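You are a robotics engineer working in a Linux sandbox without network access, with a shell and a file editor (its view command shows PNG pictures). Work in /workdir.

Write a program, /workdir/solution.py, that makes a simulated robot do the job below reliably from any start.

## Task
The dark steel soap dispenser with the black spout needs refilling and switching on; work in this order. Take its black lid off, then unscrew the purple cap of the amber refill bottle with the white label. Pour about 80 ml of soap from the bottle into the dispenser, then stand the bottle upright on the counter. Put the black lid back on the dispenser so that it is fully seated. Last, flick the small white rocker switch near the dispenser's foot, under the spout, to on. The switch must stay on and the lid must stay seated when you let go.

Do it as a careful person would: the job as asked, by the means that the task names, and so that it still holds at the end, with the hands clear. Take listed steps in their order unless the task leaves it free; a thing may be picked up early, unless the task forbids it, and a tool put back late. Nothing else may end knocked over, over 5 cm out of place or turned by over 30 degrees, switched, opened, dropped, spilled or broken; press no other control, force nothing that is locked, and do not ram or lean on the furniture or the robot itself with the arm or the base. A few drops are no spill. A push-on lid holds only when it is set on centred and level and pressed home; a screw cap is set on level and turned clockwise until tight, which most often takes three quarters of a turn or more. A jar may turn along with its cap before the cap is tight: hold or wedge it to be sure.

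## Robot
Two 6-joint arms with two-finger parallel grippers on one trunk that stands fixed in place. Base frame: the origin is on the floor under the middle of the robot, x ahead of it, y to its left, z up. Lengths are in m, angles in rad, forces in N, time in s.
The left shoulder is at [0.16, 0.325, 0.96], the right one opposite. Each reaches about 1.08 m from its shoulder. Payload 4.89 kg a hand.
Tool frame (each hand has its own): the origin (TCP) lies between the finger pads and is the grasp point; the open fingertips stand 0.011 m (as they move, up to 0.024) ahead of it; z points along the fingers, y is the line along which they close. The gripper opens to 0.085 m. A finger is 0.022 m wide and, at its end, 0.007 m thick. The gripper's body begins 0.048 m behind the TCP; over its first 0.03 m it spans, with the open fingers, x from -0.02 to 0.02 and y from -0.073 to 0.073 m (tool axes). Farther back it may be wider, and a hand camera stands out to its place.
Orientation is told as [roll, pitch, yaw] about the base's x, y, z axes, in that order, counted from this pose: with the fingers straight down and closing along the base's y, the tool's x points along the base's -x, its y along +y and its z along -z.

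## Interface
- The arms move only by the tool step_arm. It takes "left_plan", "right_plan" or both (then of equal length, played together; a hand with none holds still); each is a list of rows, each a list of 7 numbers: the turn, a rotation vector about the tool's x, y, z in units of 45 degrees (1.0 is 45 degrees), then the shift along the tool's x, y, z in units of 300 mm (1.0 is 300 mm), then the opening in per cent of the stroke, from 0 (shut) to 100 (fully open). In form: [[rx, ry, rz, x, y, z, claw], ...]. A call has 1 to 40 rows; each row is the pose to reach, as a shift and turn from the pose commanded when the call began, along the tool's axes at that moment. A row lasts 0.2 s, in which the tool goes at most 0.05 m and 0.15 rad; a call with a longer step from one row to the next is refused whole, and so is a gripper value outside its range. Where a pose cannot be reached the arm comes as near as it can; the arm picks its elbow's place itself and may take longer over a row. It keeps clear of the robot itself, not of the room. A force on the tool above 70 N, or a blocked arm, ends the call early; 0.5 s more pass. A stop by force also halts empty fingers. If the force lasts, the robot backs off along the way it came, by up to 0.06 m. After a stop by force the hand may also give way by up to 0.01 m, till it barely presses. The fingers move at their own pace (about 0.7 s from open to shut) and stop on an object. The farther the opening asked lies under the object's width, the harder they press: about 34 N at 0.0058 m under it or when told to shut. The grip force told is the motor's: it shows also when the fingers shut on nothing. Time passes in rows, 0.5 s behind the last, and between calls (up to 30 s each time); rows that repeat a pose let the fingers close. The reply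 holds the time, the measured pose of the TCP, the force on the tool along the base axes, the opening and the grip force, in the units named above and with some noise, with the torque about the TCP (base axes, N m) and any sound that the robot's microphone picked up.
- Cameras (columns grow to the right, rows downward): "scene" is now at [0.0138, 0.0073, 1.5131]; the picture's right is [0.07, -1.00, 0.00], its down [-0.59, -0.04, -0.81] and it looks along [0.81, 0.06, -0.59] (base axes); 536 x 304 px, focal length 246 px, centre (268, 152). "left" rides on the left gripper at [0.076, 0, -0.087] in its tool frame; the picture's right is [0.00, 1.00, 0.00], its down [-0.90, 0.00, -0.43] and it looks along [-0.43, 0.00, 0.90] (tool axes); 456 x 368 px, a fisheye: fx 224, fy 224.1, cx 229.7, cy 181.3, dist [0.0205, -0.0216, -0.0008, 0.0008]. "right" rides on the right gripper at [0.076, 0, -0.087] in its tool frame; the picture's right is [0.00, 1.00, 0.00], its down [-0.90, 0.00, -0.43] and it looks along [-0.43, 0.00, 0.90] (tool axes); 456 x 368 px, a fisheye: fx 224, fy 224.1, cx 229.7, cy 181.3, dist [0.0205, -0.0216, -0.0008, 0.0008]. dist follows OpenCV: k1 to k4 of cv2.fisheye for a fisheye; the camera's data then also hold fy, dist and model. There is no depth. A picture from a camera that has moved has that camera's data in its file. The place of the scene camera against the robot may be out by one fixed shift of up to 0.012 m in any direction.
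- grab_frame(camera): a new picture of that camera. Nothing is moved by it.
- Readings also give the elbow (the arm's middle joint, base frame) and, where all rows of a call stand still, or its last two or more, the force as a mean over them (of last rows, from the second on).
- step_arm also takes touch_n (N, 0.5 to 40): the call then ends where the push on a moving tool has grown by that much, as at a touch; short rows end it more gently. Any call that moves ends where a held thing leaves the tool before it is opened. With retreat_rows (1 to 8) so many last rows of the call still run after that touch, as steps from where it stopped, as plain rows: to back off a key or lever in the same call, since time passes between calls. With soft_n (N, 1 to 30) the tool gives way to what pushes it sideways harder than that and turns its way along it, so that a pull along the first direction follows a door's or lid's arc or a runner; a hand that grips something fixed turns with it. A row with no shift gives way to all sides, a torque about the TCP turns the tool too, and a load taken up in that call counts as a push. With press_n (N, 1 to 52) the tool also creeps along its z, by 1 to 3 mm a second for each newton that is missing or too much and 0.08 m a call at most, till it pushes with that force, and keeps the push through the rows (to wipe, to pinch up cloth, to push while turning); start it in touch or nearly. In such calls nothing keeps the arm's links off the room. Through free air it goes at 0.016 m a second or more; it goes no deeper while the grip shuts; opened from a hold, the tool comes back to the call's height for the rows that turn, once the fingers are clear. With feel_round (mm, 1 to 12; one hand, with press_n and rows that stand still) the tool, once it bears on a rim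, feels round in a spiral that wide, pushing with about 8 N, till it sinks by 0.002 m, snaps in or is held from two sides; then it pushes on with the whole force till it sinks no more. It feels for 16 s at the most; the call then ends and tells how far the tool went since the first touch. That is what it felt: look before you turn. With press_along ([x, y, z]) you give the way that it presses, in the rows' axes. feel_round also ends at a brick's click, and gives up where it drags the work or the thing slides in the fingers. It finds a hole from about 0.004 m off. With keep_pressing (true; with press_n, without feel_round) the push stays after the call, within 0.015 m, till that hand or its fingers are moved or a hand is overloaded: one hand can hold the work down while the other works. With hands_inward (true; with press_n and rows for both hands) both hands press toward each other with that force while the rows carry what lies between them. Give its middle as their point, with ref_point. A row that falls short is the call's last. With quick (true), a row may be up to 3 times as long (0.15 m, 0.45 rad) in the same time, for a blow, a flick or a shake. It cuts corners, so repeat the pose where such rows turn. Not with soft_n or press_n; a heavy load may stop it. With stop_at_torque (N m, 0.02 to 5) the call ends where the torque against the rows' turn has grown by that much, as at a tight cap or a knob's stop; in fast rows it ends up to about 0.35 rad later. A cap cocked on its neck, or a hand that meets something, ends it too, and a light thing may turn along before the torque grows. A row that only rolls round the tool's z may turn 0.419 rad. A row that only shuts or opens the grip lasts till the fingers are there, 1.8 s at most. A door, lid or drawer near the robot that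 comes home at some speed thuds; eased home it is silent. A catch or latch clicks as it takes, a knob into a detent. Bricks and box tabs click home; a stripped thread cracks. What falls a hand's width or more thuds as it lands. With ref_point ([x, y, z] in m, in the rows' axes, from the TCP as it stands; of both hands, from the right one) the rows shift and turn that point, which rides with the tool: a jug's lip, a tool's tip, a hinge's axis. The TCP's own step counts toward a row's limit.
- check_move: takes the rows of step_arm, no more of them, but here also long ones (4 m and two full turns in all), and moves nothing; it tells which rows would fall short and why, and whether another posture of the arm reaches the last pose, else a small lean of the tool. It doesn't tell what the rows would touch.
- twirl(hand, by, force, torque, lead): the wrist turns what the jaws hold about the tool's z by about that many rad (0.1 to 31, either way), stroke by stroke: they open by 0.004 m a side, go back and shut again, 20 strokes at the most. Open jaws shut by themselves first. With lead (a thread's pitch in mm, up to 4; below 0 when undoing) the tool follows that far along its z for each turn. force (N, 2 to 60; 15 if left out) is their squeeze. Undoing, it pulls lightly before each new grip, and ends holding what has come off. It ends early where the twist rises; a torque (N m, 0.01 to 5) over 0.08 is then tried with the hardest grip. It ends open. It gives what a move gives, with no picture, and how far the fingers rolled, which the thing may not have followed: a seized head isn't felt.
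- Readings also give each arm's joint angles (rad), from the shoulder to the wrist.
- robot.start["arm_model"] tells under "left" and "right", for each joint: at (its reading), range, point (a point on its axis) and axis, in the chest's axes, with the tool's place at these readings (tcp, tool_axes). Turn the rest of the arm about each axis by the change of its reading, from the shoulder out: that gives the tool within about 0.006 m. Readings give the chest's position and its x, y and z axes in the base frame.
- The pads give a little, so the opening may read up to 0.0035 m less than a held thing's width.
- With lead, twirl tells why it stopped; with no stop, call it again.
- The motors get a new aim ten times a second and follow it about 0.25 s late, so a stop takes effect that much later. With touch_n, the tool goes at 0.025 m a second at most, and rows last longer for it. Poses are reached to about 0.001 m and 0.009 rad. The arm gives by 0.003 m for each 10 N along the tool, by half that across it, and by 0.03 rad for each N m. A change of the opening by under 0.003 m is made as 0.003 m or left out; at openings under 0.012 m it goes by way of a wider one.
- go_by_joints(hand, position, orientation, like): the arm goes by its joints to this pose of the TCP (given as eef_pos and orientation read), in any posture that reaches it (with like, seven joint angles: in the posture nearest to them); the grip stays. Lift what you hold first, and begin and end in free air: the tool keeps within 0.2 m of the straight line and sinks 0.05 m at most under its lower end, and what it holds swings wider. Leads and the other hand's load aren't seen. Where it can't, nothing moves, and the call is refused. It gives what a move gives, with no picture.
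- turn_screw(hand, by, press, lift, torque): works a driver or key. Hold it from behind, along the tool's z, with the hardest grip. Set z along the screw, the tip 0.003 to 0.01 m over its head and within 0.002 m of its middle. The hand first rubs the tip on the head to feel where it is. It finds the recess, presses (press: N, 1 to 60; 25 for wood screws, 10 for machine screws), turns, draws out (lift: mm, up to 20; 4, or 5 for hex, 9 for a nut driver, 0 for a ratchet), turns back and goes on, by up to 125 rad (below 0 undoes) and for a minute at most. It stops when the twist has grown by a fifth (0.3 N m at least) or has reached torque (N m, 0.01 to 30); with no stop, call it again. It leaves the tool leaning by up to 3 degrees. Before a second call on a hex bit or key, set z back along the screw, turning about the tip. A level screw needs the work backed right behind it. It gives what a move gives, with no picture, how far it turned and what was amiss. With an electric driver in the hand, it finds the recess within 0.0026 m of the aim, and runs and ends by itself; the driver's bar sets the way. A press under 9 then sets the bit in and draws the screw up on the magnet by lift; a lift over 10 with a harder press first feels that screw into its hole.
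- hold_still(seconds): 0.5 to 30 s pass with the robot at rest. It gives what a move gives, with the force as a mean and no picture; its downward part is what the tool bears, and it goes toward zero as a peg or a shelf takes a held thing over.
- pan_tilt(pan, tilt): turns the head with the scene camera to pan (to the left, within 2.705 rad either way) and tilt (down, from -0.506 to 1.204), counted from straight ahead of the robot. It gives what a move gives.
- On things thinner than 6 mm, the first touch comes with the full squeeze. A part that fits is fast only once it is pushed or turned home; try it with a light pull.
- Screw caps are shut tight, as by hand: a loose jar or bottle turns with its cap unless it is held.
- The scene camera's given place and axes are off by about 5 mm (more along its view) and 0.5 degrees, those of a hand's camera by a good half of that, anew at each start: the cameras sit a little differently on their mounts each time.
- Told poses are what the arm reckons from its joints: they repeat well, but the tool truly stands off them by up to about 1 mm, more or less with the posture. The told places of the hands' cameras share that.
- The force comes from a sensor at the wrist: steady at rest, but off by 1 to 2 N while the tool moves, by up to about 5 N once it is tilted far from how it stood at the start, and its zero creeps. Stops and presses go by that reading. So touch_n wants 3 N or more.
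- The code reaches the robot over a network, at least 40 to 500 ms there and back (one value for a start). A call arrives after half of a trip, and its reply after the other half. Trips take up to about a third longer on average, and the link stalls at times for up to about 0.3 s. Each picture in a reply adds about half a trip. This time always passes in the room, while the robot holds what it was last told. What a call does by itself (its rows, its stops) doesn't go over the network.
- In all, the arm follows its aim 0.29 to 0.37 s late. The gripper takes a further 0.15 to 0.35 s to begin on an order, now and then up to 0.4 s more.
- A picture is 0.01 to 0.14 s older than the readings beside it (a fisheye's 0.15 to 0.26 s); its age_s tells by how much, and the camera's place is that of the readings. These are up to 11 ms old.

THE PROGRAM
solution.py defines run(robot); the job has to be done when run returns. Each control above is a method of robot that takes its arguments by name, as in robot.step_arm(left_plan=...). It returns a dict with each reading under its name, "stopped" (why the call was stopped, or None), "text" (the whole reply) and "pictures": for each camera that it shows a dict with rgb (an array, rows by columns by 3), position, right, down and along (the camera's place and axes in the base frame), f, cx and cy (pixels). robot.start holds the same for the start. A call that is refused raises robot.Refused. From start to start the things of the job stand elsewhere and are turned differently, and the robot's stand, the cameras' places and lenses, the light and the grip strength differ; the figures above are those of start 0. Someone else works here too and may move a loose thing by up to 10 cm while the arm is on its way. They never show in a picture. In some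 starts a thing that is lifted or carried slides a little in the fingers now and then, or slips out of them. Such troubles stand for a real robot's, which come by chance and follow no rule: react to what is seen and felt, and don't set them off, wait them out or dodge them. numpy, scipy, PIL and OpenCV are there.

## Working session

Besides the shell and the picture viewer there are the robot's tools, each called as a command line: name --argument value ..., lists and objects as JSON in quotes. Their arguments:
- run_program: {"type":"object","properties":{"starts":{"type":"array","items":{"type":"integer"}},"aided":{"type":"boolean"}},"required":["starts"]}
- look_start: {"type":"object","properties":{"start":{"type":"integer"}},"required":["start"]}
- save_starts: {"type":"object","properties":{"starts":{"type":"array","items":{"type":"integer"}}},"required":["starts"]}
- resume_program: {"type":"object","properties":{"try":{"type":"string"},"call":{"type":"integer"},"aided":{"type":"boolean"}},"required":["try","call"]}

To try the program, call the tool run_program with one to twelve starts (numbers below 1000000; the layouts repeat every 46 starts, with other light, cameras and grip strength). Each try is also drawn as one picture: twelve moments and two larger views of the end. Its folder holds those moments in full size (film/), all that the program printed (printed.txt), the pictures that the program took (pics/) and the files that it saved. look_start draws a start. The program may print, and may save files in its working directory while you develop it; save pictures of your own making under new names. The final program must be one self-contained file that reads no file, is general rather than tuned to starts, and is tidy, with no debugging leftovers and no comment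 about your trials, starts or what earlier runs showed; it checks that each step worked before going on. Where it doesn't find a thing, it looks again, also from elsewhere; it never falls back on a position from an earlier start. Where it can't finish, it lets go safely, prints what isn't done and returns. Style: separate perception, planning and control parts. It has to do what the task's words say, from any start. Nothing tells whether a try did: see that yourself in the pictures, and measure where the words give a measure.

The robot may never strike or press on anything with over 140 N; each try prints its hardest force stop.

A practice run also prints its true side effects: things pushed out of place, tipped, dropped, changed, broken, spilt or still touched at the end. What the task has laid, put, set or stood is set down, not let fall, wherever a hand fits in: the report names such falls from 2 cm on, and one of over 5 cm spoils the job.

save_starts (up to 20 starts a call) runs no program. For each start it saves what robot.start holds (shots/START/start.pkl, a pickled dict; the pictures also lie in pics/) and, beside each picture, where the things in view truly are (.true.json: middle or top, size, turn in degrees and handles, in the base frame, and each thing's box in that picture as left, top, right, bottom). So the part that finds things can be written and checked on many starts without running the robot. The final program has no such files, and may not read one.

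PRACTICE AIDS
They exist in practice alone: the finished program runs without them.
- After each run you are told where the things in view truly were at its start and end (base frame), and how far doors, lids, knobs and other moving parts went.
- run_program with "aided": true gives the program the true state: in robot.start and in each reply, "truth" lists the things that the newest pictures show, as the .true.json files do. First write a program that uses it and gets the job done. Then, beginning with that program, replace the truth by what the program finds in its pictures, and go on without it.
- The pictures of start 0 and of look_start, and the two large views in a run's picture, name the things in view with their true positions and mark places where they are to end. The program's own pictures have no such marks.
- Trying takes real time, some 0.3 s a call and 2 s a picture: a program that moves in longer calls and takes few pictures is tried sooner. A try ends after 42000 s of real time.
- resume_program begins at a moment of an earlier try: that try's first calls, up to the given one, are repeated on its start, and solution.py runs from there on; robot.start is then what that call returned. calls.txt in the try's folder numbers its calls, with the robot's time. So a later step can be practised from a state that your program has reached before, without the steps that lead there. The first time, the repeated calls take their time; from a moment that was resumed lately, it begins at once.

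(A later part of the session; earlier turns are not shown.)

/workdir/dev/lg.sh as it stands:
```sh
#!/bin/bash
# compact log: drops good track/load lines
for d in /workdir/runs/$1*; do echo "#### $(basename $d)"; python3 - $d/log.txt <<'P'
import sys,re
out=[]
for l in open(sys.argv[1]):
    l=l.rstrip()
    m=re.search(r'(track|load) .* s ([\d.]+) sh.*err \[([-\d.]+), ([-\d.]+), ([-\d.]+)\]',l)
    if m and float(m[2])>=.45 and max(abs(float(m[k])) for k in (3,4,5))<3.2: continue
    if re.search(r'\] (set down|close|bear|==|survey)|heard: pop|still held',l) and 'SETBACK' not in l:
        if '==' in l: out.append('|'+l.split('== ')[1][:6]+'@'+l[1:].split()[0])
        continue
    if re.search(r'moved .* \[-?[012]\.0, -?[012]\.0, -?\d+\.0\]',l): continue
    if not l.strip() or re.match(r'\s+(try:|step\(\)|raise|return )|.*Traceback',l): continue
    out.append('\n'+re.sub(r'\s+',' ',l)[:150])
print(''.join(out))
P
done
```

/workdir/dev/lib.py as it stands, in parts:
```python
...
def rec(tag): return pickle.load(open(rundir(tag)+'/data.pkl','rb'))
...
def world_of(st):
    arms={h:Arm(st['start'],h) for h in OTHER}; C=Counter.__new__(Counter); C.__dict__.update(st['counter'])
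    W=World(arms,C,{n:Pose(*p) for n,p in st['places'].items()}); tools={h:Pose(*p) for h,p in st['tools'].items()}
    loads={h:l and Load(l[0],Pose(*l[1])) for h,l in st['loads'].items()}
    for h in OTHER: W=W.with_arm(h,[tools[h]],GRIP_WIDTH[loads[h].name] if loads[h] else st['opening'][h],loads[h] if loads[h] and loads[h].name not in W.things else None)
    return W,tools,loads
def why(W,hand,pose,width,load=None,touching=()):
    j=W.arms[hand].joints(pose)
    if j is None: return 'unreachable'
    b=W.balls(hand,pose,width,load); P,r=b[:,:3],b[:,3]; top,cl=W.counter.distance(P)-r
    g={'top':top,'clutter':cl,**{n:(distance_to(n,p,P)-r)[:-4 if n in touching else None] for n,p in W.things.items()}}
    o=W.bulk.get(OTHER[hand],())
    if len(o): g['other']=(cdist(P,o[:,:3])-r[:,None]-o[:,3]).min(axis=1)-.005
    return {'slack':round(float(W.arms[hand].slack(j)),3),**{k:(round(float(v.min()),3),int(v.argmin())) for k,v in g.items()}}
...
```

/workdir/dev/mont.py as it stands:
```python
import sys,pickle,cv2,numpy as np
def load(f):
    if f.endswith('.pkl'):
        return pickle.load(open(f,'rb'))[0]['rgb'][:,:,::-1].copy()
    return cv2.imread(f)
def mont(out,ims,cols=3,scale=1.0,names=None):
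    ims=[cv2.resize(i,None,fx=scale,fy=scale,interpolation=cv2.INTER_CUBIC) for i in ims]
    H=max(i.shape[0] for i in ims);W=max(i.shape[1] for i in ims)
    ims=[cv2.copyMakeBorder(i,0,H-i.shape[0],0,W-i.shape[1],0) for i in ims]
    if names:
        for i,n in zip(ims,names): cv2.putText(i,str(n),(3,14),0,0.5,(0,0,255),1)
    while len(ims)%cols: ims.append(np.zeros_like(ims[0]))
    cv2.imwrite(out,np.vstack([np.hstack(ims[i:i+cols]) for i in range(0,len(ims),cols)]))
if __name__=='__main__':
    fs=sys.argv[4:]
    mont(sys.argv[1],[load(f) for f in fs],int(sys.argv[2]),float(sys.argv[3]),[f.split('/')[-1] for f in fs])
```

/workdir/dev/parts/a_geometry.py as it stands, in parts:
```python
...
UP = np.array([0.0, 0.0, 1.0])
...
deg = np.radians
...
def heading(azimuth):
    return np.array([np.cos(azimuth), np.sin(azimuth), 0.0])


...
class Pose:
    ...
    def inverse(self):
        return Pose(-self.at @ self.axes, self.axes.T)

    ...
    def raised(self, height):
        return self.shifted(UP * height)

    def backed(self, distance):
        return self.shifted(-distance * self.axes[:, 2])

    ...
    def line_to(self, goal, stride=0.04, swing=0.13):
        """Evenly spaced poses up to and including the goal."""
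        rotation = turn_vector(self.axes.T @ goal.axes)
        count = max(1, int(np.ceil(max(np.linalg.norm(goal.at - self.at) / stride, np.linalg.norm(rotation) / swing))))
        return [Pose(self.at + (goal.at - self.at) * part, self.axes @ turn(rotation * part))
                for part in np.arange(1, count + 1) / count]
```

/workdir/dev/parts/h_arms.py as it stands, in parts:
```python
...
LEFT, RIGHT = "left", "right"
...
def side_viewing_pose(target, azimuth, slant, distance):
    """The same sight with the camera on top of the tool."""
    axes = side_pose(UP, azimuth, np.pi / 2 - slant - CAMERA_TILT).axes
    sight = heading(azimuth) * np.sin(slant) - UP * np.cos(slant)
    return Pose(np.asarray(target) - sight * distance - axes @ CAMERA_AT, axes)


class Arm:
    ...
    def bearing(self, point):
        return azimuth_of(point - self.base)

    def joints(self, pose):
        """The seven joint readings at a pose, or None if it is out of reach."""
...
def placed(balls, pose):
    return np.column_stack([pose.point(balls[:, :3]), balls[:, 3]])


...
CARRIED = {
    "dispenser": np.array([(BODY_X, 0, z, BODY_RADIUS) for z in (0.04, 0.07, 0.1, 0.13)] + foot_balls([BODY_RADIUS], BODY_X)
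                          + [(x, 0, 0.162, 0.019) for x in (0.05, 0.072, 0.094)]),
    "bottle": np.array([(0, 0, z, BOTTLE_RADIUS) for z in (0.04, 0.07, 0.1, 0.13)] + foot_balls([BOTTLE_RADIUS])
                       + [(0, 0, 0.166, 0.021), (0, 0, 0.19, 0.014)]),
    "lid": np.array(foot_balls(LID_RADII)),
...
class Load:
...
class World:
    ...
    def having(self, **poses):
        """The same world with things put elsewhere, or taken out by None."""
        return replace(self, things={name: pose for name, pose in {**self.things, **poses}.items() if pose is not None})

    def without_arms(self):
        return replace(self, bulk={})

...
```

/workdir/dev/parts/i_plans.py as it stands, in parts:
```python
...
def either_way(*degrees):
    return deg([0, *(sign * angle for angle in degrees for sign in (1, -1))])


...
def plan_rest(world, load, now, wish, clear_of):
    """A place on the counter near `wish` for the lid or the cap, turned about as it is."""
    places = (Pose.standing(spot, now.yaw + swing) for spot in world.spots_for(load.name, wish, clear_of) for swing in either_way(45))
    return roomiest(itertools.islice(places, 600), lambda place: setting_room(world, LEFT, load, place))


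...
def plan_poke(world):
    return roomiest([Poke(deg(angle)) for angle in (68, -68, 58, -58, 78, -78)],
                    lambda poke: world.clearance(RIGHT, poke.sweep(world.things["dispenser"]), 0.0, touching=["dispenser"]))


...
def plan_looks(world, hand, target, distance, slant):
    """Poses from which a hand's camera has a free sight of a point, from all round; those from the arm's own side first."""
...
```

run_program --starts '[0,8,13]' --aided true

```text
start 0: the program ran to its end; ended at 402 s after 187 calls; force stops 0; side effects: soap dispenser is still touched; picture: runs/022_start0/film.png
truly, at the start (base frame, m): sensor soap dispenser middle [0.819, 0.033, 0.961], turned 40.0 degrees; soap refill bottle middle [0.745, -0.325, 0.974], turned 112.0 degrees; counter top [1.03, -0.33, 0.875], turned 180.0 degrees
truly, at the end (base frame, m): sensor soap dispenser middle [0.819, 0.034, 0.961], turned 40.0 degrees; soap refill bottle middle [0.843, -0.307, 0.974], turned 113.0 degrees; counter top [1.03, -0.33, 0.875], turned 180.0 degrees; dispenser lid middle [0.795, 0.062, 1.032], turned 39.0 degrees; bottle cap middle [0.706, 0.155, 0.883], turned 70.0 degrees; comb middle [0.943, -0.03, 0.877], turned -90.0 degrees; hairbrush middle [1.006, 0.055, 0.895], turned -90.0 degrees; care chest top drawer middle [0.852, 0.25, 0.77], slid to 0.0 (shut 0.0, open 0.36); reading glasses middle [0.99, -0.21, 0.896], turned -85.0 degrees; heated roller middle [1.185, -0.025, 0.95], turned 180.0 degrees; hair dryer middle [1.145, 0.173, 0.914], turned -90.0 degrees; heated roller middle [1.185, -0.09, 0.95], turned 180.0 degrees; water jug middle [0.832, 0.478, 0.945], turned 20.0 degrees; hair dryer switch middle [1.198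, 0.154, 0.921], slid to 0.0 (shut 0.0, open 0.022); care chest middle drawer middle [0.853, 0.25, 0.621], slid to 0.0 (shut 0.0, open 0.36); roller set lid middle [1.213, -0.09, 0.972], turned to -0.0 degrees (shut 0.0, open 100.0)
truly, parts that move: care chest top drawer slides from 0 (shut) to 360 (open) mm: 0 at the start, 0 to 0 on the way, 0 at the end; care chest middle drawer slides from 0 (shut) to 360 (open) mm: 0 at the start, 0 to 0 on the way, 0 at the end; roller switch turns from -9 (shut) to 9 (open) degrees: -9 at the start, -9 to -9 on the way, -9 at the end; hair dryer switch slides from 0 (shut) to 22 (open) mm: 0 at the start, 0 to 0 on the way, 0 at the end; flosser dial turns from 0 (shut) to 160 (open) degrees: 0 at the start, 0 to 0 on the way, 0 at the end; jet button slides from 0 (shut) to 3 (open) mm: -0 at the start, -0 to -0 on the way, -0 at the end; makeup chest top drawer slides from 0 (shut) to 360 (open) mm: 0 at the start, 0 to 0 on the way, 0 at the end; makeup chest middle drawer slides from 0 (shut) to 360 (open) mm: 0 at the start, 0 to 0 on the way, 0 at the end
y", line 1192, in require
    raise Setback(trouble)
<run_path>.Setback: the switch is out of reach

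start 8: the program ran to its end; ended at 161 s after 88 calls; force stops 0; side effects: soap refill is still touched; soap refill/cap is still touched; picture: runs/022_start8/film.png
truly, at the start (base frame, m): sensor soap dispenser middle [0.722, 0.099, 0.961], turned -59.0 degrees; soap refill bottle middle [0.801, -0.17, 0.974], turned 153.0 degrees; counter top [1.03, -0.38, 0.875], turned 180.0 degrees; bottle cap middle [0.801, -0.17, 1.068], turned 153.0 degrees
truly, at the end (base frame, m): sensor soap dispenser middle [0.723, 0.099, 0.961], turned -60.0 degrees; soap refill bottle middle [0.717, -0.032, 0.974], turned 167.0 degrees; counter top [1.03, -0.38, 0.875], turned 180.0 degrees; dispenser switch middle [0.718, 0.097, 0.905], turned to -9.0 degrees (shut -9.0, open 9.0); bottle cap middle [0.717, -0.031, 1.108], turned 146.0 degrees; comb middle [0.943, -0.08, 0.877], turned -90.0 degrees; hairbrush middle [1.006, 0.005, 0.895], turned -90.0 degrees; dispenser lid middle [0.725, 0.276, 0.882], turned -59.0 degrees; care chest top drawer middle [0.852, 0.2, 0.77], slid to 0.0 (shut 0.0, open 0.36); reading glasses middle [0.99, -0.26, 0.896], turned -85.0 degrees; roller switch middle [1.113, -0.21, 0.898], turned to -9.0 degrees (shut -9.0, open 9.0); makeup chest top drawer middle [0.852, -0.4, 0.77], slid to 0.0 (shut 0.0, open 0.36); care chest middle drawer middle [0.853, 0.2, 0.621], slid to 0.0 (shut 0.0, open 0.36)
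truly, parts that move: makeup chest top drawer slides from 0 (shut) to 360 (open) mm: 0 at the start, 0 to 0 on the way, 0 at the end; dispenser switch turns from -9 (shut) to 9 (open) degrees: -9 at the start, -9 to -9 on the way, -9 at the end; roller switch turns from -9 (shut) to 9 (open) degrees: -9 at the start, -9 to -9 on the way, -9 at the end; makeup chest middle drawer slides from 0 (shut) to 360 (open) mm: 0 at the start, 0 to 0 on the way, 0 at the end; care chest top drawer slides from 0 (shut) to 360 (open) mm: 0 at the start, 0 to 0 on the way, 0 at the end; care chest middle drawer slides from 0 (shut) to 360 (open) mm: 0 at the start, 0 to 0 on the way, 0 at the end; hair dryer switch slides from 0 (shut) to 22 (open) mm: 0 at the start, 0 to 0 on the way, 0 at the end; flosser dial turns from 0 (shut) to 160 (open) degrees: 0 at the start, 0 to 0 on the way, 0 at the end
 line 1192, in require
    raise Setback(trouble)
<run_path>.Setback: the left hand has no free way

start 13: the program ran to its end; ended at 89 s after 52 calls; force stops 0; side effects: none; picture: runs/022_start13/film.png
truly, at the start (base frame, m): sensor soap dispenser middle [0.764, 0.203, 0.961], turned 136.0 degrees; soap refill bottle middle [0.815, 0.001, 0.974], turned -30.0 degrees; counter top [1.03, -0.33, 0.875], turned -180.0 degrees; dispenser lid middle [0.738, 0.176, 1.032], turned 136.0 degrees
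truly, at the end (base frame, m): sensor soap dispenser middle [0.765, 0.202, 0.961], turned 136.0 degrees; soap refill bottle middle [0.815, 0.001, 0.974], turned -30.0 degrees; counter top [1.03, -0.33, 0.875], turned -180.0 degrees; bottle cap middle [0.815, 0.001, 1.068], turned -30.0 degrees; comb middle [0.944, -0.03, 0.877], turned -90.0 degrees; dispenser lid middle [0.731, 0.333, 0.882], turned 137.0 degrees; hairbrush middle [1.006, 0.055, 0.895], turned -90.0 degrees; care chest top drawer middle [0.852, 0.25, 0.77], slid to 0.0 (shut 0.0, open 0.36); reading glasses middle [0.99, -0.21, 0.896], turned -85.0 degrees; makeup chest top drawer middle [0.852, -0.35, 0.77], slid to 0.0 (shut 0.0, open 0.36); water jug middle [0.832, 0.478, 0.945], turned 20.0 degrees
truly, parts that move: care chest top drawer slides from 0 (shut) to 360 (open) mm: 0 at the start, 0 to 0 on the way, 0 at the end; care chest middle drawer slides from 0 (shut) to 360 (open) mm: 0 at the start, 0 to 0 on the way, 0 at the end; dispenser switch turns from -9 (shut) to 9 (open) degrees: -9 at the start, -9 to -9 on the way, -9 at the end; flosser dial turns from 0 (shut) to 160 (open) degrees: 0 at the start, 0 to 0 on the way, 0 at the end; makeup chest top drawer slides from 0 (shut) to 360 (open) mm: 0 at the start, 0 to 0 on the way, 0 at the end; roller switch turns from -9 (shut) to 9 (open) degrees: -9 at the start, -9 to -9 on the way, -9 at the end; makeup chest middle drawer slides from 0 (shut) to 360 (open) mm: 0 at the start, 0 to 0 on the way, 0 at the end
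 line 1192, in require
    raise Setback(trouble)
<run_path>.Setback: the left hand has no free way
```

```bash
cd /workdir/dev; ./lg.sh 022
```

```text
#### 022_start0
|look_r@0|take_l@12|unscre@42
[46 98] gauge 33.7 6.9 v17|pour_s@76
[78 186] track dispenser left v29 s 0.41 sh 0.95 err [-2.0, 1.1, -0.8] yaw 0.4 lean 0.0
[95 223] tipped 115.2
[105 240] gauge 10.8 5.6 v42
[132 295] tipped 118.7
[142 312] gauge 12.2 1.0 v59|seat_l@143
[159 345] track dispenser left v67 s 0.39 sh 1.00 err [-1.1, 2.0, -0.7] yaw -0.1 lean 0.0 2.4s
[163 350] track dispenser left v70 s 0.40 sh 1.00 err [-0.1, 0.7, -0.1] yaw -0.2 lean 0.0 2.6s
[172 370] step_arm None ['heard: snap']|switch@179
[187 402] SETBACK the switch is out of reach
 _, place, poke = require(plan_switching(scene.world, [driver.pose(LEFT)]), "the switch is out of reach")
<run_path>.Setback: the switch is out of reach
#### 022_start13
|look_r@0|take_l@12|unscre@44
[52 89] travel ['left'] SETBACK the left hand has no free way score 0.67
[52 89] gauge_soap [] SETBACK the left hand has no free way score 0.67
[52 89] SETBACK the left hand has no free way
 level, lead = self.gauge_soap((RIGHT, LEFT), 4)
 self.hands.travel(hand, pose.shifted(np.zeros(3)))
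 self.driver.follow(hand, require(path, f"the {hand} hand has no free way")[1:] or [goal])
<run_path>.Setback: the left hand has no free way
#### 022_start8
|look_r@0|take_l@12|unscre@59
[63 105] gauge 34.4 7.8 v23
[88 161] travel ['left'] SETBACK the left hand has no free way score 0.9
[88 161] set_down ['left'] SETBACK the left hand has no free way score 0.9
[88 161] SETBACK the left hand has no free way
 hands.set_down(LEFT, require(place, "there is no place for the cap"))
 self.travel(hand, (place @ self.scene.loads[hand].seat.inverse()).raised(LIFT), [name])
 self.driver.follow(hand, require(path, f"the {hand} hand has no free way")[1:] or [goal])
<run_path>.Setback: the left hand has no free way
```

```bash
cd /workdir/dev; cat > /tmp/t.py <<'E'
exec(open('/workdir/dev/lib.py').read())
R=rec('022_start0'); W,tools,loads=world_of(R['states'][-1][2]); W=W.without_arms()
print('s0',why(W,LEFT,tools[LEFT],.085,None,['dispenser']), W.things.keys(), plan_poke(W))
here=W.things['dispenser']; load=Load('dispenser',tools[LEFT].inverse()@here)
print(why(W.having(dispenser=None),LEFT,tools[LEFT].raised(.008),.072,load), why(W,LEFT,tools[LEFT].backed(.1),.085))
R=rec('022_start8'); W,tools,loads=world_of(R['states'][-1][2]); load=loads[LEFT]
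pl=plan_rest(W,load,tools[LEFT]@load.seat,W.things['bottle'].at+.12*heading(deg(90)),placed(CARRIED['dispenser'],W.things['dispenser']))
g=(pl@load.seat.inverse()).raised(.008); print('s8',pl.at,{k:v.at for k,v in W.things.items()}); print(why(W,LEFT,tools[LEFT],.033,load)); print(why(W,LEFT,g,.033,load))
for p in tools[LEFT].line_to(g.raised(tools[LEFT].at[2]-g.at[2]),.04): print(p.at,why(W,LEFT,p,.033,load))
R=rec('022_start13'); W,tools,loads=world_of(R['states'][-1][2])
print('s13',why(W,LEFT,tools[LEFT],.085)); b=W.things['bottle']
print(len(plan_looks(W,RIGHT,b.at+UP*.05,.26,deg(58))))
for p in plan_looks(W,LEFT,b.at+UP*.05,.26,deg(58)): print(p.at,p.axes[:,2],W.arms[LEFT].joints(p),why(W,LEFT,p,.085))
for sw in either_way(50,80,25): p=side_viewing_pose(b.at+UP*.05,W.arms[RIGHT].bearing(b.at)+sw,deg(58),.26); print(why(W,RIGHT,p,.085))
E
python3 /tmp/t.py; grep -E "gauge|track bottle" ../runs/022_start13/log.txt | cut -c1-120
```

```text
s0 {'slack': 0.049, 'top': (0.124, 35), 'clutter': (0.127, 34), 'dispenser': (0.01, 31), 'cap': (0.157, 35), 'bottle': (0.295, 31)} dict_keys(['dispenser', 'cap', 'bottle']) Poke(angle=np.float64(-1.1868238913561442))
{'slack': 0.045, 'top': (0.007, 5), 'clutter': (0.086, 14), 'cap': (0.079, 8), 'bottle': (0.247, 14)} {'slack': 0.005, 'top': (0.224, 35), 'clutter': (0.184, 34), 'dispenser': (0.061, 35), 'cap': (0.238, 35), 'bottle': (0.314, 35)}
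s8 [0.8165 0.0289 0.8771] {'dispenser': array([0.7547, 0.1173, 0.8753]), 'lid': array([0.7265, 0.2743, 0.8766]), 'bottle': array([ 0.7165, -0.0311,  0.876 ])}
{'slack': 0.021, 'top': (0.223, 43), 'clutter': (0.23, 43), 'dispenser': (0.095, 3), 'lid': (0.328, 43), 'bottle': (0.022, 43), 'other': (0.039, 42)}
{'slack': 0.048, 'top': (0.007, 43), 'clutter': (0.054, 37), 'dispenser': (0.027, 36), 'lid': (0.202, 38), 'bottle': (0.026, 32), 'other': (0.026, 32)}
[ 0.731  -0.0225  1.1222] {'slack': 0.015, 'top': (0.223, 43), 'clutter': (0.219, 43), 'dispenser': (0.094, 3), 'lid': (0.324, 43), 'bottle': (0.022, 42), 'other': (0.053, 42)}
[ 0.7453 -0.014   1.1222] {'slack': 0.008, 'top': (0.223, 43), 'clutter': (0.207, 43), 'dispenser': (0.094, 3), 'lid': (0.32, 2), 'bottle': (0.022, 42), 'other': (0.069, 42)}
[ 0.7596 -0.0054  1.1222] {'slack': 0.0, 'top': (0.223, 43), 'clutter': (0.197, 43), 'dispenser': (0.094, 3), 'lid': (0.315, 3), 'bottle': (0.023, 42), 'other': (0.085, 42)}
[0.7739 0.0032 1.1222] unreachable
[0.7882 0.0117 1.1222] unreachable
[0.8025 0.0203 1.1222] unreachable
[0.8168 0.0289 1.1222] unreachable
s13 {'slack': 0.076, 'top': (0.147, 34), 'clutter': (0.206, 34), 'bottle': (0.075, 34), 'dispenser': (0.028, 30), 'lid': (0.24, 34), 'other': (0.032, 29)}
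3
[0.7197 0.053  1.0305] [ 0.4696 -0.2613 -0.8434] [ 0.2915  0.4131  0.      1.5987  2.5685  1.4552 -0.1832] {'slack': 0.076, 'top': (0.146, 34), 'clutter': (0.207, 34), 'bottle': (0.076, 34), 'dispenser': (0.026, 30), 'lid': (0.238, 34), 'other': (0.033, 29)}
[ 0.7464 -0.0854  1.0305] [ 0.3388  0.4171 -0.8434] [0.63   0.9897 0.     0.4837 1.5067 2.1372 1.5088] {'slack': 0.023, 'top': (0.146, 34), 'clutter': (0.178, 35), 'bottle': (0.076, 34), 'dispenser': (0.189, 34), 'lid': (0.371, 34), 'other': (0.036, 34)}
{'slack': 0.076, 'top': (0.09, 23), 'clutter': (0.218, 34), 'bottle': (0.107, 35), 'dispenser': (0.173, 35), 'lid': (0.333, 35), 'other': (0.047, 35)}
{'slack': -0.007, 'top': (0.071, 23), 'clutter': (0.088, 12), 'bottle': (0.107, 35), 'dispenser': (0.263, 35), 'lid': (0.429, 35), 'other': (0.133, 35)}
{'slack': 0.015, 'top': (0.092, 35), 'clutter': (0.233, 35), 'bottle': (0.107, 35), 'dispenser': (0.047, 35), 'lid': (0.194, 29), 'other': (-0.049, 12)}
unreachable
unreachable
{'slack': 0.036, 'top': (0.071, 23), 'clutter': (0.165, 34), 'bottle': (0.107, 35), 'dispenser': (0.224, 35), 'lid': (0.388, 35), 'other': (0.087, 35)}
{'slack': 0.045, 'top': (0.092, 34), 'clutter': (0.247, 34), 'bottle': (0.107, 35), 'dispenser': (0.112, 35), 'lid': (0.272, 35), 'other': (0.034, 24)}
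[46 80] track bottle right v17 s 0.80 sh 1.00 err [0.5, -1.4, 0.2] yaw  lean 0.0 
[48 82] track bottle right v18 s 0.77 sh 1.00 err [0.4, -1.3, 0.5] yaw  lean 0.0 
[50 85] track bottle right v19 s 0.75 sh 1.00 err [-0.0, -1.9, 0.4] yaw  lean 0.0 
[52 89] track bottle left v20 s 0.67 sh 0.94 err [0.5, -1.3, 0.2] yaw  lean 0.0 
[52 89] gauge_soap [] SETBACK the left hand has no free way score 0.67
    level, lead = self.gauge_soap((RIGHT, LEFT), 4)
```

```bash
cd /workdir/dev; ls -la . parts; cat build.sh lg.sh; cat wrap.py resume.py
```

```text
.:
total 132
drwxr-xr-x 3 agent agent 4096 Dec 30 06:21 .
drwxr-xr-x 9 agent agent 4096 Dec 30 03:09 ..
-rw-r--r-- 1 agent agent 3936 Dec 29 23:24 base.py
-rwxr-xr-x 1 agent agent  207 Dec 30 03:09 build.sh
-rw-r--r-- 1 agent agent 1761 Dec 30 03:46 c1.py
-rw-r--r-- 1 agent agent 3794 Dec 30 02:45 calib.pkl
-rw-r--r-- 1 agent agent 5671 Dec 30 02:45 calib.py
-rw-r--r-- 1 agent agent 1358 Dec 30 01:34 dv.py
-rw-r--r-- 1 agent agent 1188 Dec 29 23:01 e1.py
-rw-r--r-- 1 agent agent 2983 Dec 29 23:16 e2.py
-rw-r--r-- 1 agent agent 1279 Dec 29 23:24 e3.py
-rw-r--r-- 1 agent agent 1467 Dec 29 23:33 e4.py
-rw-r--r-- 1 agent agent 1819 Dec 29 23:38 e5.py
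-rw-r--r-- 1 agent agent 1727 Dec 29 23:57 e6.py
-rw-r--r-- 1 agent agent 2477 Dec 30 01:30 e7.py
-rw-r--r-- 1 agent agent 4411 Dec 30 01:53 e8.py
-rw-r--r-- 1 agent agent 1178 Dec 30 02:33 e9.py
-rw-r--r-- 1 agent agent 2337 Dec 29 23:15 kin.py
-rw-r--r-- 1 agent agent 5101 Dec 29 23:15 layouts.pkl
-rwxr-xr-x 1 agent agent  837 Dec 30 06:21 lg.sh
-rw-r--r-- 1 agent agent 4888 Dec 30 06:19 lib.py
-rw-r--r-- 1 agent agent  849 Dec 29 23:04 mont.py
-rw-r--r-- 1 agent agent 2663 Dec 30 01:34 p_cam.py
drwxr-xr-x 2 agent agent 4096 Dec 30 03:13 parts
-rw-r--r-- 1 agent agent 1060 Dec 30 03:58 resume.py
-rw-r--r-- 1 agent agent 1892 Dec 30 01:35 shift.pkl
-rw-r--r-- 1 agent agent 6681 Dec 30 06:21 wrap.py
-rw-r--r-- 1 agent agent  668 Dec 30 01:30 x.py

parts:
total 112
drwxr-xr-x 2 agent agent  4096 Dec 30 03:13 .
drwxr-xr-x 3 agent agent  4096 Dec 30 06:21 ..
-rw-r--r-- 1 agent agent  3641 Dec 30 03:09 a_geometry.py
-rw-r--r-- 1 agent agent  4865 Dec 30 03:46 b_shapes.py
-rw-r--r-- 1 agent agent  3339 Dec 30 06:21 c_things.py
-rw-r--r-- 1 agent agent  9223 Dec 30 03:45 d_views.py
-rw-r--r-- 1 agent agent  7279 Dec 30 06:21 e_finding.py
-rw-r--r-- 1 agent agent  1508 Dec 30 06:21 f_soap.py
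-rw-r--r-- 1 agent agent  5495 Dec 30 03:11 g_counter.py
-rw-r--r-- 1 agent agent 13596 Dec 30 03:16 h_arms.py
-rw-r--r-- 1 agent agent 11460 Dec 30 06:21 i_plans.py
-rw-r--r-- 1 agent agent  3826 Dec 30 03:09 j_control.py
-rw-r--r-- 1 agent agent  9776 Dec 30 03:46 k_scene.py
-rw-r--r-- 1 agent agent 11934 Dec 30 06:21 l_job.py
#!/bin/bash
# build.sh [extra files]: parts (+ dev files) -> solution.py
cd /workdir/dev; cat parts/*.py "$@" > /workdir/solution.py; python3 -m py_compile /workdir/solution.py && wc -l /workdir/solution.py
#!/bin/bash
# compact log: drops good track/load lines
for d in /workdir/runs/$1*; do echo "#### $(basename $d)"; python3 - $d/log.txt <<'P'
import sys,re
out=[]
for l in open(sys.argv[1]):
    l=l.rstrip()
    m=re.search(r'(track|load) .* s ([\d.]+) sh.*err \[([-\d.]+), ([-\d.]+), ([-\d.]+)\]',l)
    if m and float(m[2])>=.45 and max(abs(float(m[k])) for k in (3,4,5))<3.2: continue
    if re.search(r'\] (set down|close|bear|==|survey)|heard: pop|still held',l) and 'SETBACK' not in l:
        if '==' in l: out.append('|'+l.split('== ')[1][:6]+'@'+l[1:].split()[0])
        continue
    if re.search(r'moved .* \[-?[012]\.0, -?[012]\.0, -?\d+\.0\]',l): continue
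    if not l.strip() or re.match(r'\s+(try:|step\(\)|raise|return )|.*Traceback',l): continue
    out.append('\n'+re.sub(r'\s+',' ',l)[:150])
print(''.join(out))
P
done


# ---------------- dev wrapper ----------------
import pickle as _pk, traceback as _tb, time as _tm, os as _os
_LOG = open('log.txt', 'w')
_T = {}; _VIEWS = []; _ST = {'n': 0, 't': 0, 'fit': Match(None, 0, 0)}
def log(*a):
    _LOG.write(f"[{_ST['n']} {_ST['t']:.0f}] " + ' '.join(str(x) for x in a) + '\n'); _LOG.flush()
def _r(v, k=1000, d=1): return np.round(np.asarray(v, float) * k, d).tolist()
_NAMES = {'dispenser': 'sensor soap dispenser', 'bottle': 'soap refill bottle', 'lid': 'dispenser lid', 'cap': 'bottle cap'}
class _Proxy:
    def __init__(s, robot):
        s.r = robot; s.Refused = robot.Refused; s.start = robot.start; s.note(robot.start)
    def note(s, reply):
        for t in reply.get('truth') or []:
            old = _T.get(t['name'])
            if old and t['name'] in _NAMES.values() and np.linalg.norm(np.subtract(t['centre'], old['centre'])) > 0.003 and t['name'] not in _ST.get('held', ()):
                log('   moved', t['name'], _r(np.subtract(t['centre'], old['centre']), d=0), t.get('yaw'), old.get('yaw'))
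            _T[t['name']] = t
        _ST['fresh'] = [t['name'] for t in reply.get('truth') or []]
    def __getattr__(s, name):
        def f(**kw):
            _ST['n'] += 1
            reply = getattr(s.r, name)(**kw); s.note(reply); _ST['t'] = reply.get('time', _ST['t'])
            ex = [l for l in reply['text'].split('\n') if l.startswith(('heard',))]
            if (reply.get('stopped') and 'as much as was asked' not in reply['stopped']) or ex or name == 'twirl': log('   ', name, str(reply.get('stopped'))[:90], ex, reply['text'].split('\n')[0][:200] if name == 'twirl' else '')
            return reply
        return f
def _true(name):
    key = _NAMES.get(name) or next((k for k in _T if 'cap' in k), None)
    t = _T.get(key)
    if not t: return None
    c = np.array(t['centre'], float)
    if name == 'dispenser':
        yaw = np.radians(t['yaw'] - 90); c = c - 0.0375 * heading(yaw); c[2] -= 0.086
        return Pose.standing(c, yaw)
    return Pose.standing(c - UP * {'bottle': 0.099, 'lid': 0.007, 'cap': 0.008}[name], np.radians(t.get('yaw', 0) - 90))
def _err(name, pose):
    t = _true(name)
    if t is None: return ''
    mid = {'bottle': 0.099}.get(name, 0)
    return f"err {_r(pose.point(UP * mid) - t.at - UP * mid)} yaw {_r(wrap(pose.yaw - t.yaw), 57.3) if name in ('dispenser', 'lid') else ''} lean {_r(pose.lean, 57.3)}"
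_fit = fit_outline
def fit_outline(*a, **k):
    m = _fit(*a, **k); _ST['fit'] = m; return m
_view = Driver.view
def _v(self, camera):
    v = _view(self, camera)
    _VIEWS.append(dict(n=_ST['n'], camera=camera, tool=v.tool and (v.tool.at, v.tool.axes), width=v.width, mount=self.mounts.get(camera), truth=dict(_T), step=_ST.get('step'), pic=_ST['pic']))
    return v
_vi = View.__init__
def _vinit(self, picture, *a, **k):
    _ST['pic'] = dict(picture); _vi(self, picture, *a, **k)
View.__init__ = _vinit
Driver.view = _v
def _hook(cls, name, after):
    f = getattr(cls, name)
    def g(self, *a, **k):
        t0 = _tm.process_time()
        try: r = f(self, *a, **k)
        except Setback as e:
            log(name, [x for x in a if isinstance(x, str)], 'SETBACK', e, 'score', _r(_ST['fit'].score, 1, 2)); raise
        after(self, r, _tm.process_time() - t0, *a, **k); return r
    setattr(cls, name, g)
def _tag(*t):
    if _VIEWS: _VIEWS[-1].setdefault('tags', []).append(t)
def _tracked(s, r, dt, name, hand, *a, **k):
    log('track', name, hand, f"v{len(_VIEWS) - 1} s {_ST['fit'].score:.2f} sh {_ST['fit'].shown:.2f}", _err(name, r), f'{dt:.1f}s' if dt > 1 else ''); _tag('track', name, r.at, r.axes)
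_hook(Scene, 'track', _tracked)
def _checked(s, r, dt, hand, *a, **k):
    p = s.driver.pose(hand) @ r.seat; _ST['held'] = (_NAMES.get(r.name), {'bottle': 'bottle cap', 'dispenser': 'dispenser lid'}.get(r.name))
    log('load', r.name, f"v{len(_VIEWS) - 1} s {_ST['fit'].score:.2f} sh {_ST['fit'].shown:.2f} w {s.driver.width(hand)}", _err(r.name, p), 'seat', _r(r.seat.at)); _tag('load', r.name, p.at, p.axes)
_hook(Scene, 'check_load', _checked)
_hook(Scene, 'survey', lambda s, r, dt, *a, **k: log('survey', [(n, _err(n, p)) for n, p in s.places.items()], f'{dt:.1f}s'))
_hook(Hands, 'set_down', lambda s, r, dt, hand, place, *a, **k: log('set down', hand, _r(place.at, 1, 3), _r(place.yaw, 57.3, 0), 'F', _r(s.driver.force(hand), 1), f'{dt:.1f}s'))
_hook(Hands, 'close', lambda s, r, dt, hand, name, *a, **k: log('close', hand, name, s.driver.width(hand), 'z', _r(s.driver.pose(hand).axes[:, 2], 1, 2), 'x', _r(s.driver.pose(hand).axes[:, 0], 1, 2), 'F', _r(s.driver.force(hand), 1)))
_hook(Hands, 'bear_down', lambda s, r, dt, hand, n, *a, **k: log('bear', n, _r(s.driver.force(hand), 1), _r(s.driver.pose(hand).at[2])))
_hook(Hands, 'release', lambda s, r, dt, *a, **k: _ST.update(held=()))
_hook(Hands, 'travel', lambda s, r, dt, hand, *a, **k: dt > 2 and log('travel', hand, f'{dt:.1f}s'))
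_hook(Job, 'gauge_soap', lambda s, r, dt, *a, **k: log('gauge', _r(r[0]), _r(r[1], 1), f'v{len(_VIEWS) - 1}'))
_hook(Job, 'tip_bottle', lambda s, r, dt, tilt, **k: log('tipped', _r(tilt, 57.3)))
def _state(job):
    s = job.scene; P = lambda p: (p.at, p.axes)
    return dict(start={k: v for k, v in job.driver.robot.start.items() if k in ('arm_model', 'chest position')}, mounts=job.driver.mounts, opening=dict(job.driver.opening),
                places={n: P(p) for n, p in s.places.items()}, loads={h: l and (l.name, P(l.seat)) for h, l in s.loads.items()},
                counter=s.counter and dict(s.counter.__dict__), shapes={n: next(k for k, v in globals().items() if v is sh and k.isupper()) for n, sh in s.shapes.items()},
                job={k: v for k, v in job.__dict__.items() if isinstance(v, (float, int, np.ndarray, type(None)))}, tools={h: P(job.driver.pose(h)) for h in OTHER})
_steps = Job.steps
def _dsteps(job):
    def wrapped(step):
        def g():
            _ST['step'] = step.__name__; log('==', step.__name__); _ST.setdefault('states', []).append((_ST['n'], step.__name__, _state(job)))
            try: return step()
            except Setback as e:
                log('SETBACK', e); _ST['states'].append((_ST['n'], 'setback', _state(job))); raise
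        g.__name__ = step.__name__; g.__doc__ = step.__doc__
        return g
    return [wrapped(s) for s in _steps(job)][_ST.get('skip', 0):]
Job.steps = _dsteps
_run = run
def run(robot):
    try: _run(_Proxy(robot))
    except Exception: print(_tb.format_exc()[-100:]); log('\n'.join(l for l in _tb.format_exc().split('\n') if '^' not in l and 'File' not in l and 'f(self' not in l))
    finally: _pk.dump(dict(views=_VIEWS, states=_ST.get('states')), open('data.pkl', 'wb'))

def _restore(job, robot, folder, step):
    st = next(s for n, name, s in _pk.load(open(f'/workdir/runs/{folder}/data.pkl', 'rb'))['states'] if name == step)
    d = job.driver = Driver.__new__(Driver); d.robot, d.reading, d.sounds, d.opening, d.mounts = robot, robot.start, set(), dict(st['opening']), st['mounts']
    if 'left_eef_pos' not in d.reading: d.wait(0.5)
    s = job.scene = Scene(d, {h: Arm(st['start'], h) for h in OTHER}); job.hands = Hands(d, s)
    s.counter = Counter.__new__(Counter); s.counter.__dict__.update(st['counter'])
    for n, p in st['places'].items(): s.put(n, Pose(*p))
    s.loads = {h: l and Load(l[0], Pose(*l[1])) for h, l in st['loads'].items()}; s.shapes = {n: globals()[k] for n, k in st['shapes'].items()}
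    d.opening = {h: 0.0 if s.loads[h] else WIDE_OPEN for h in OTHER}
    job.__dict__.update(st['job']); robot.start = {**robot.start, **st['start']}
    _ST['skip'] = [f.__name__ for f in _steps(job)].index(step)
def resume_at(folder, step): Job.__init__ = lambda job, robot: _restore(job, robot, folder, step)
```

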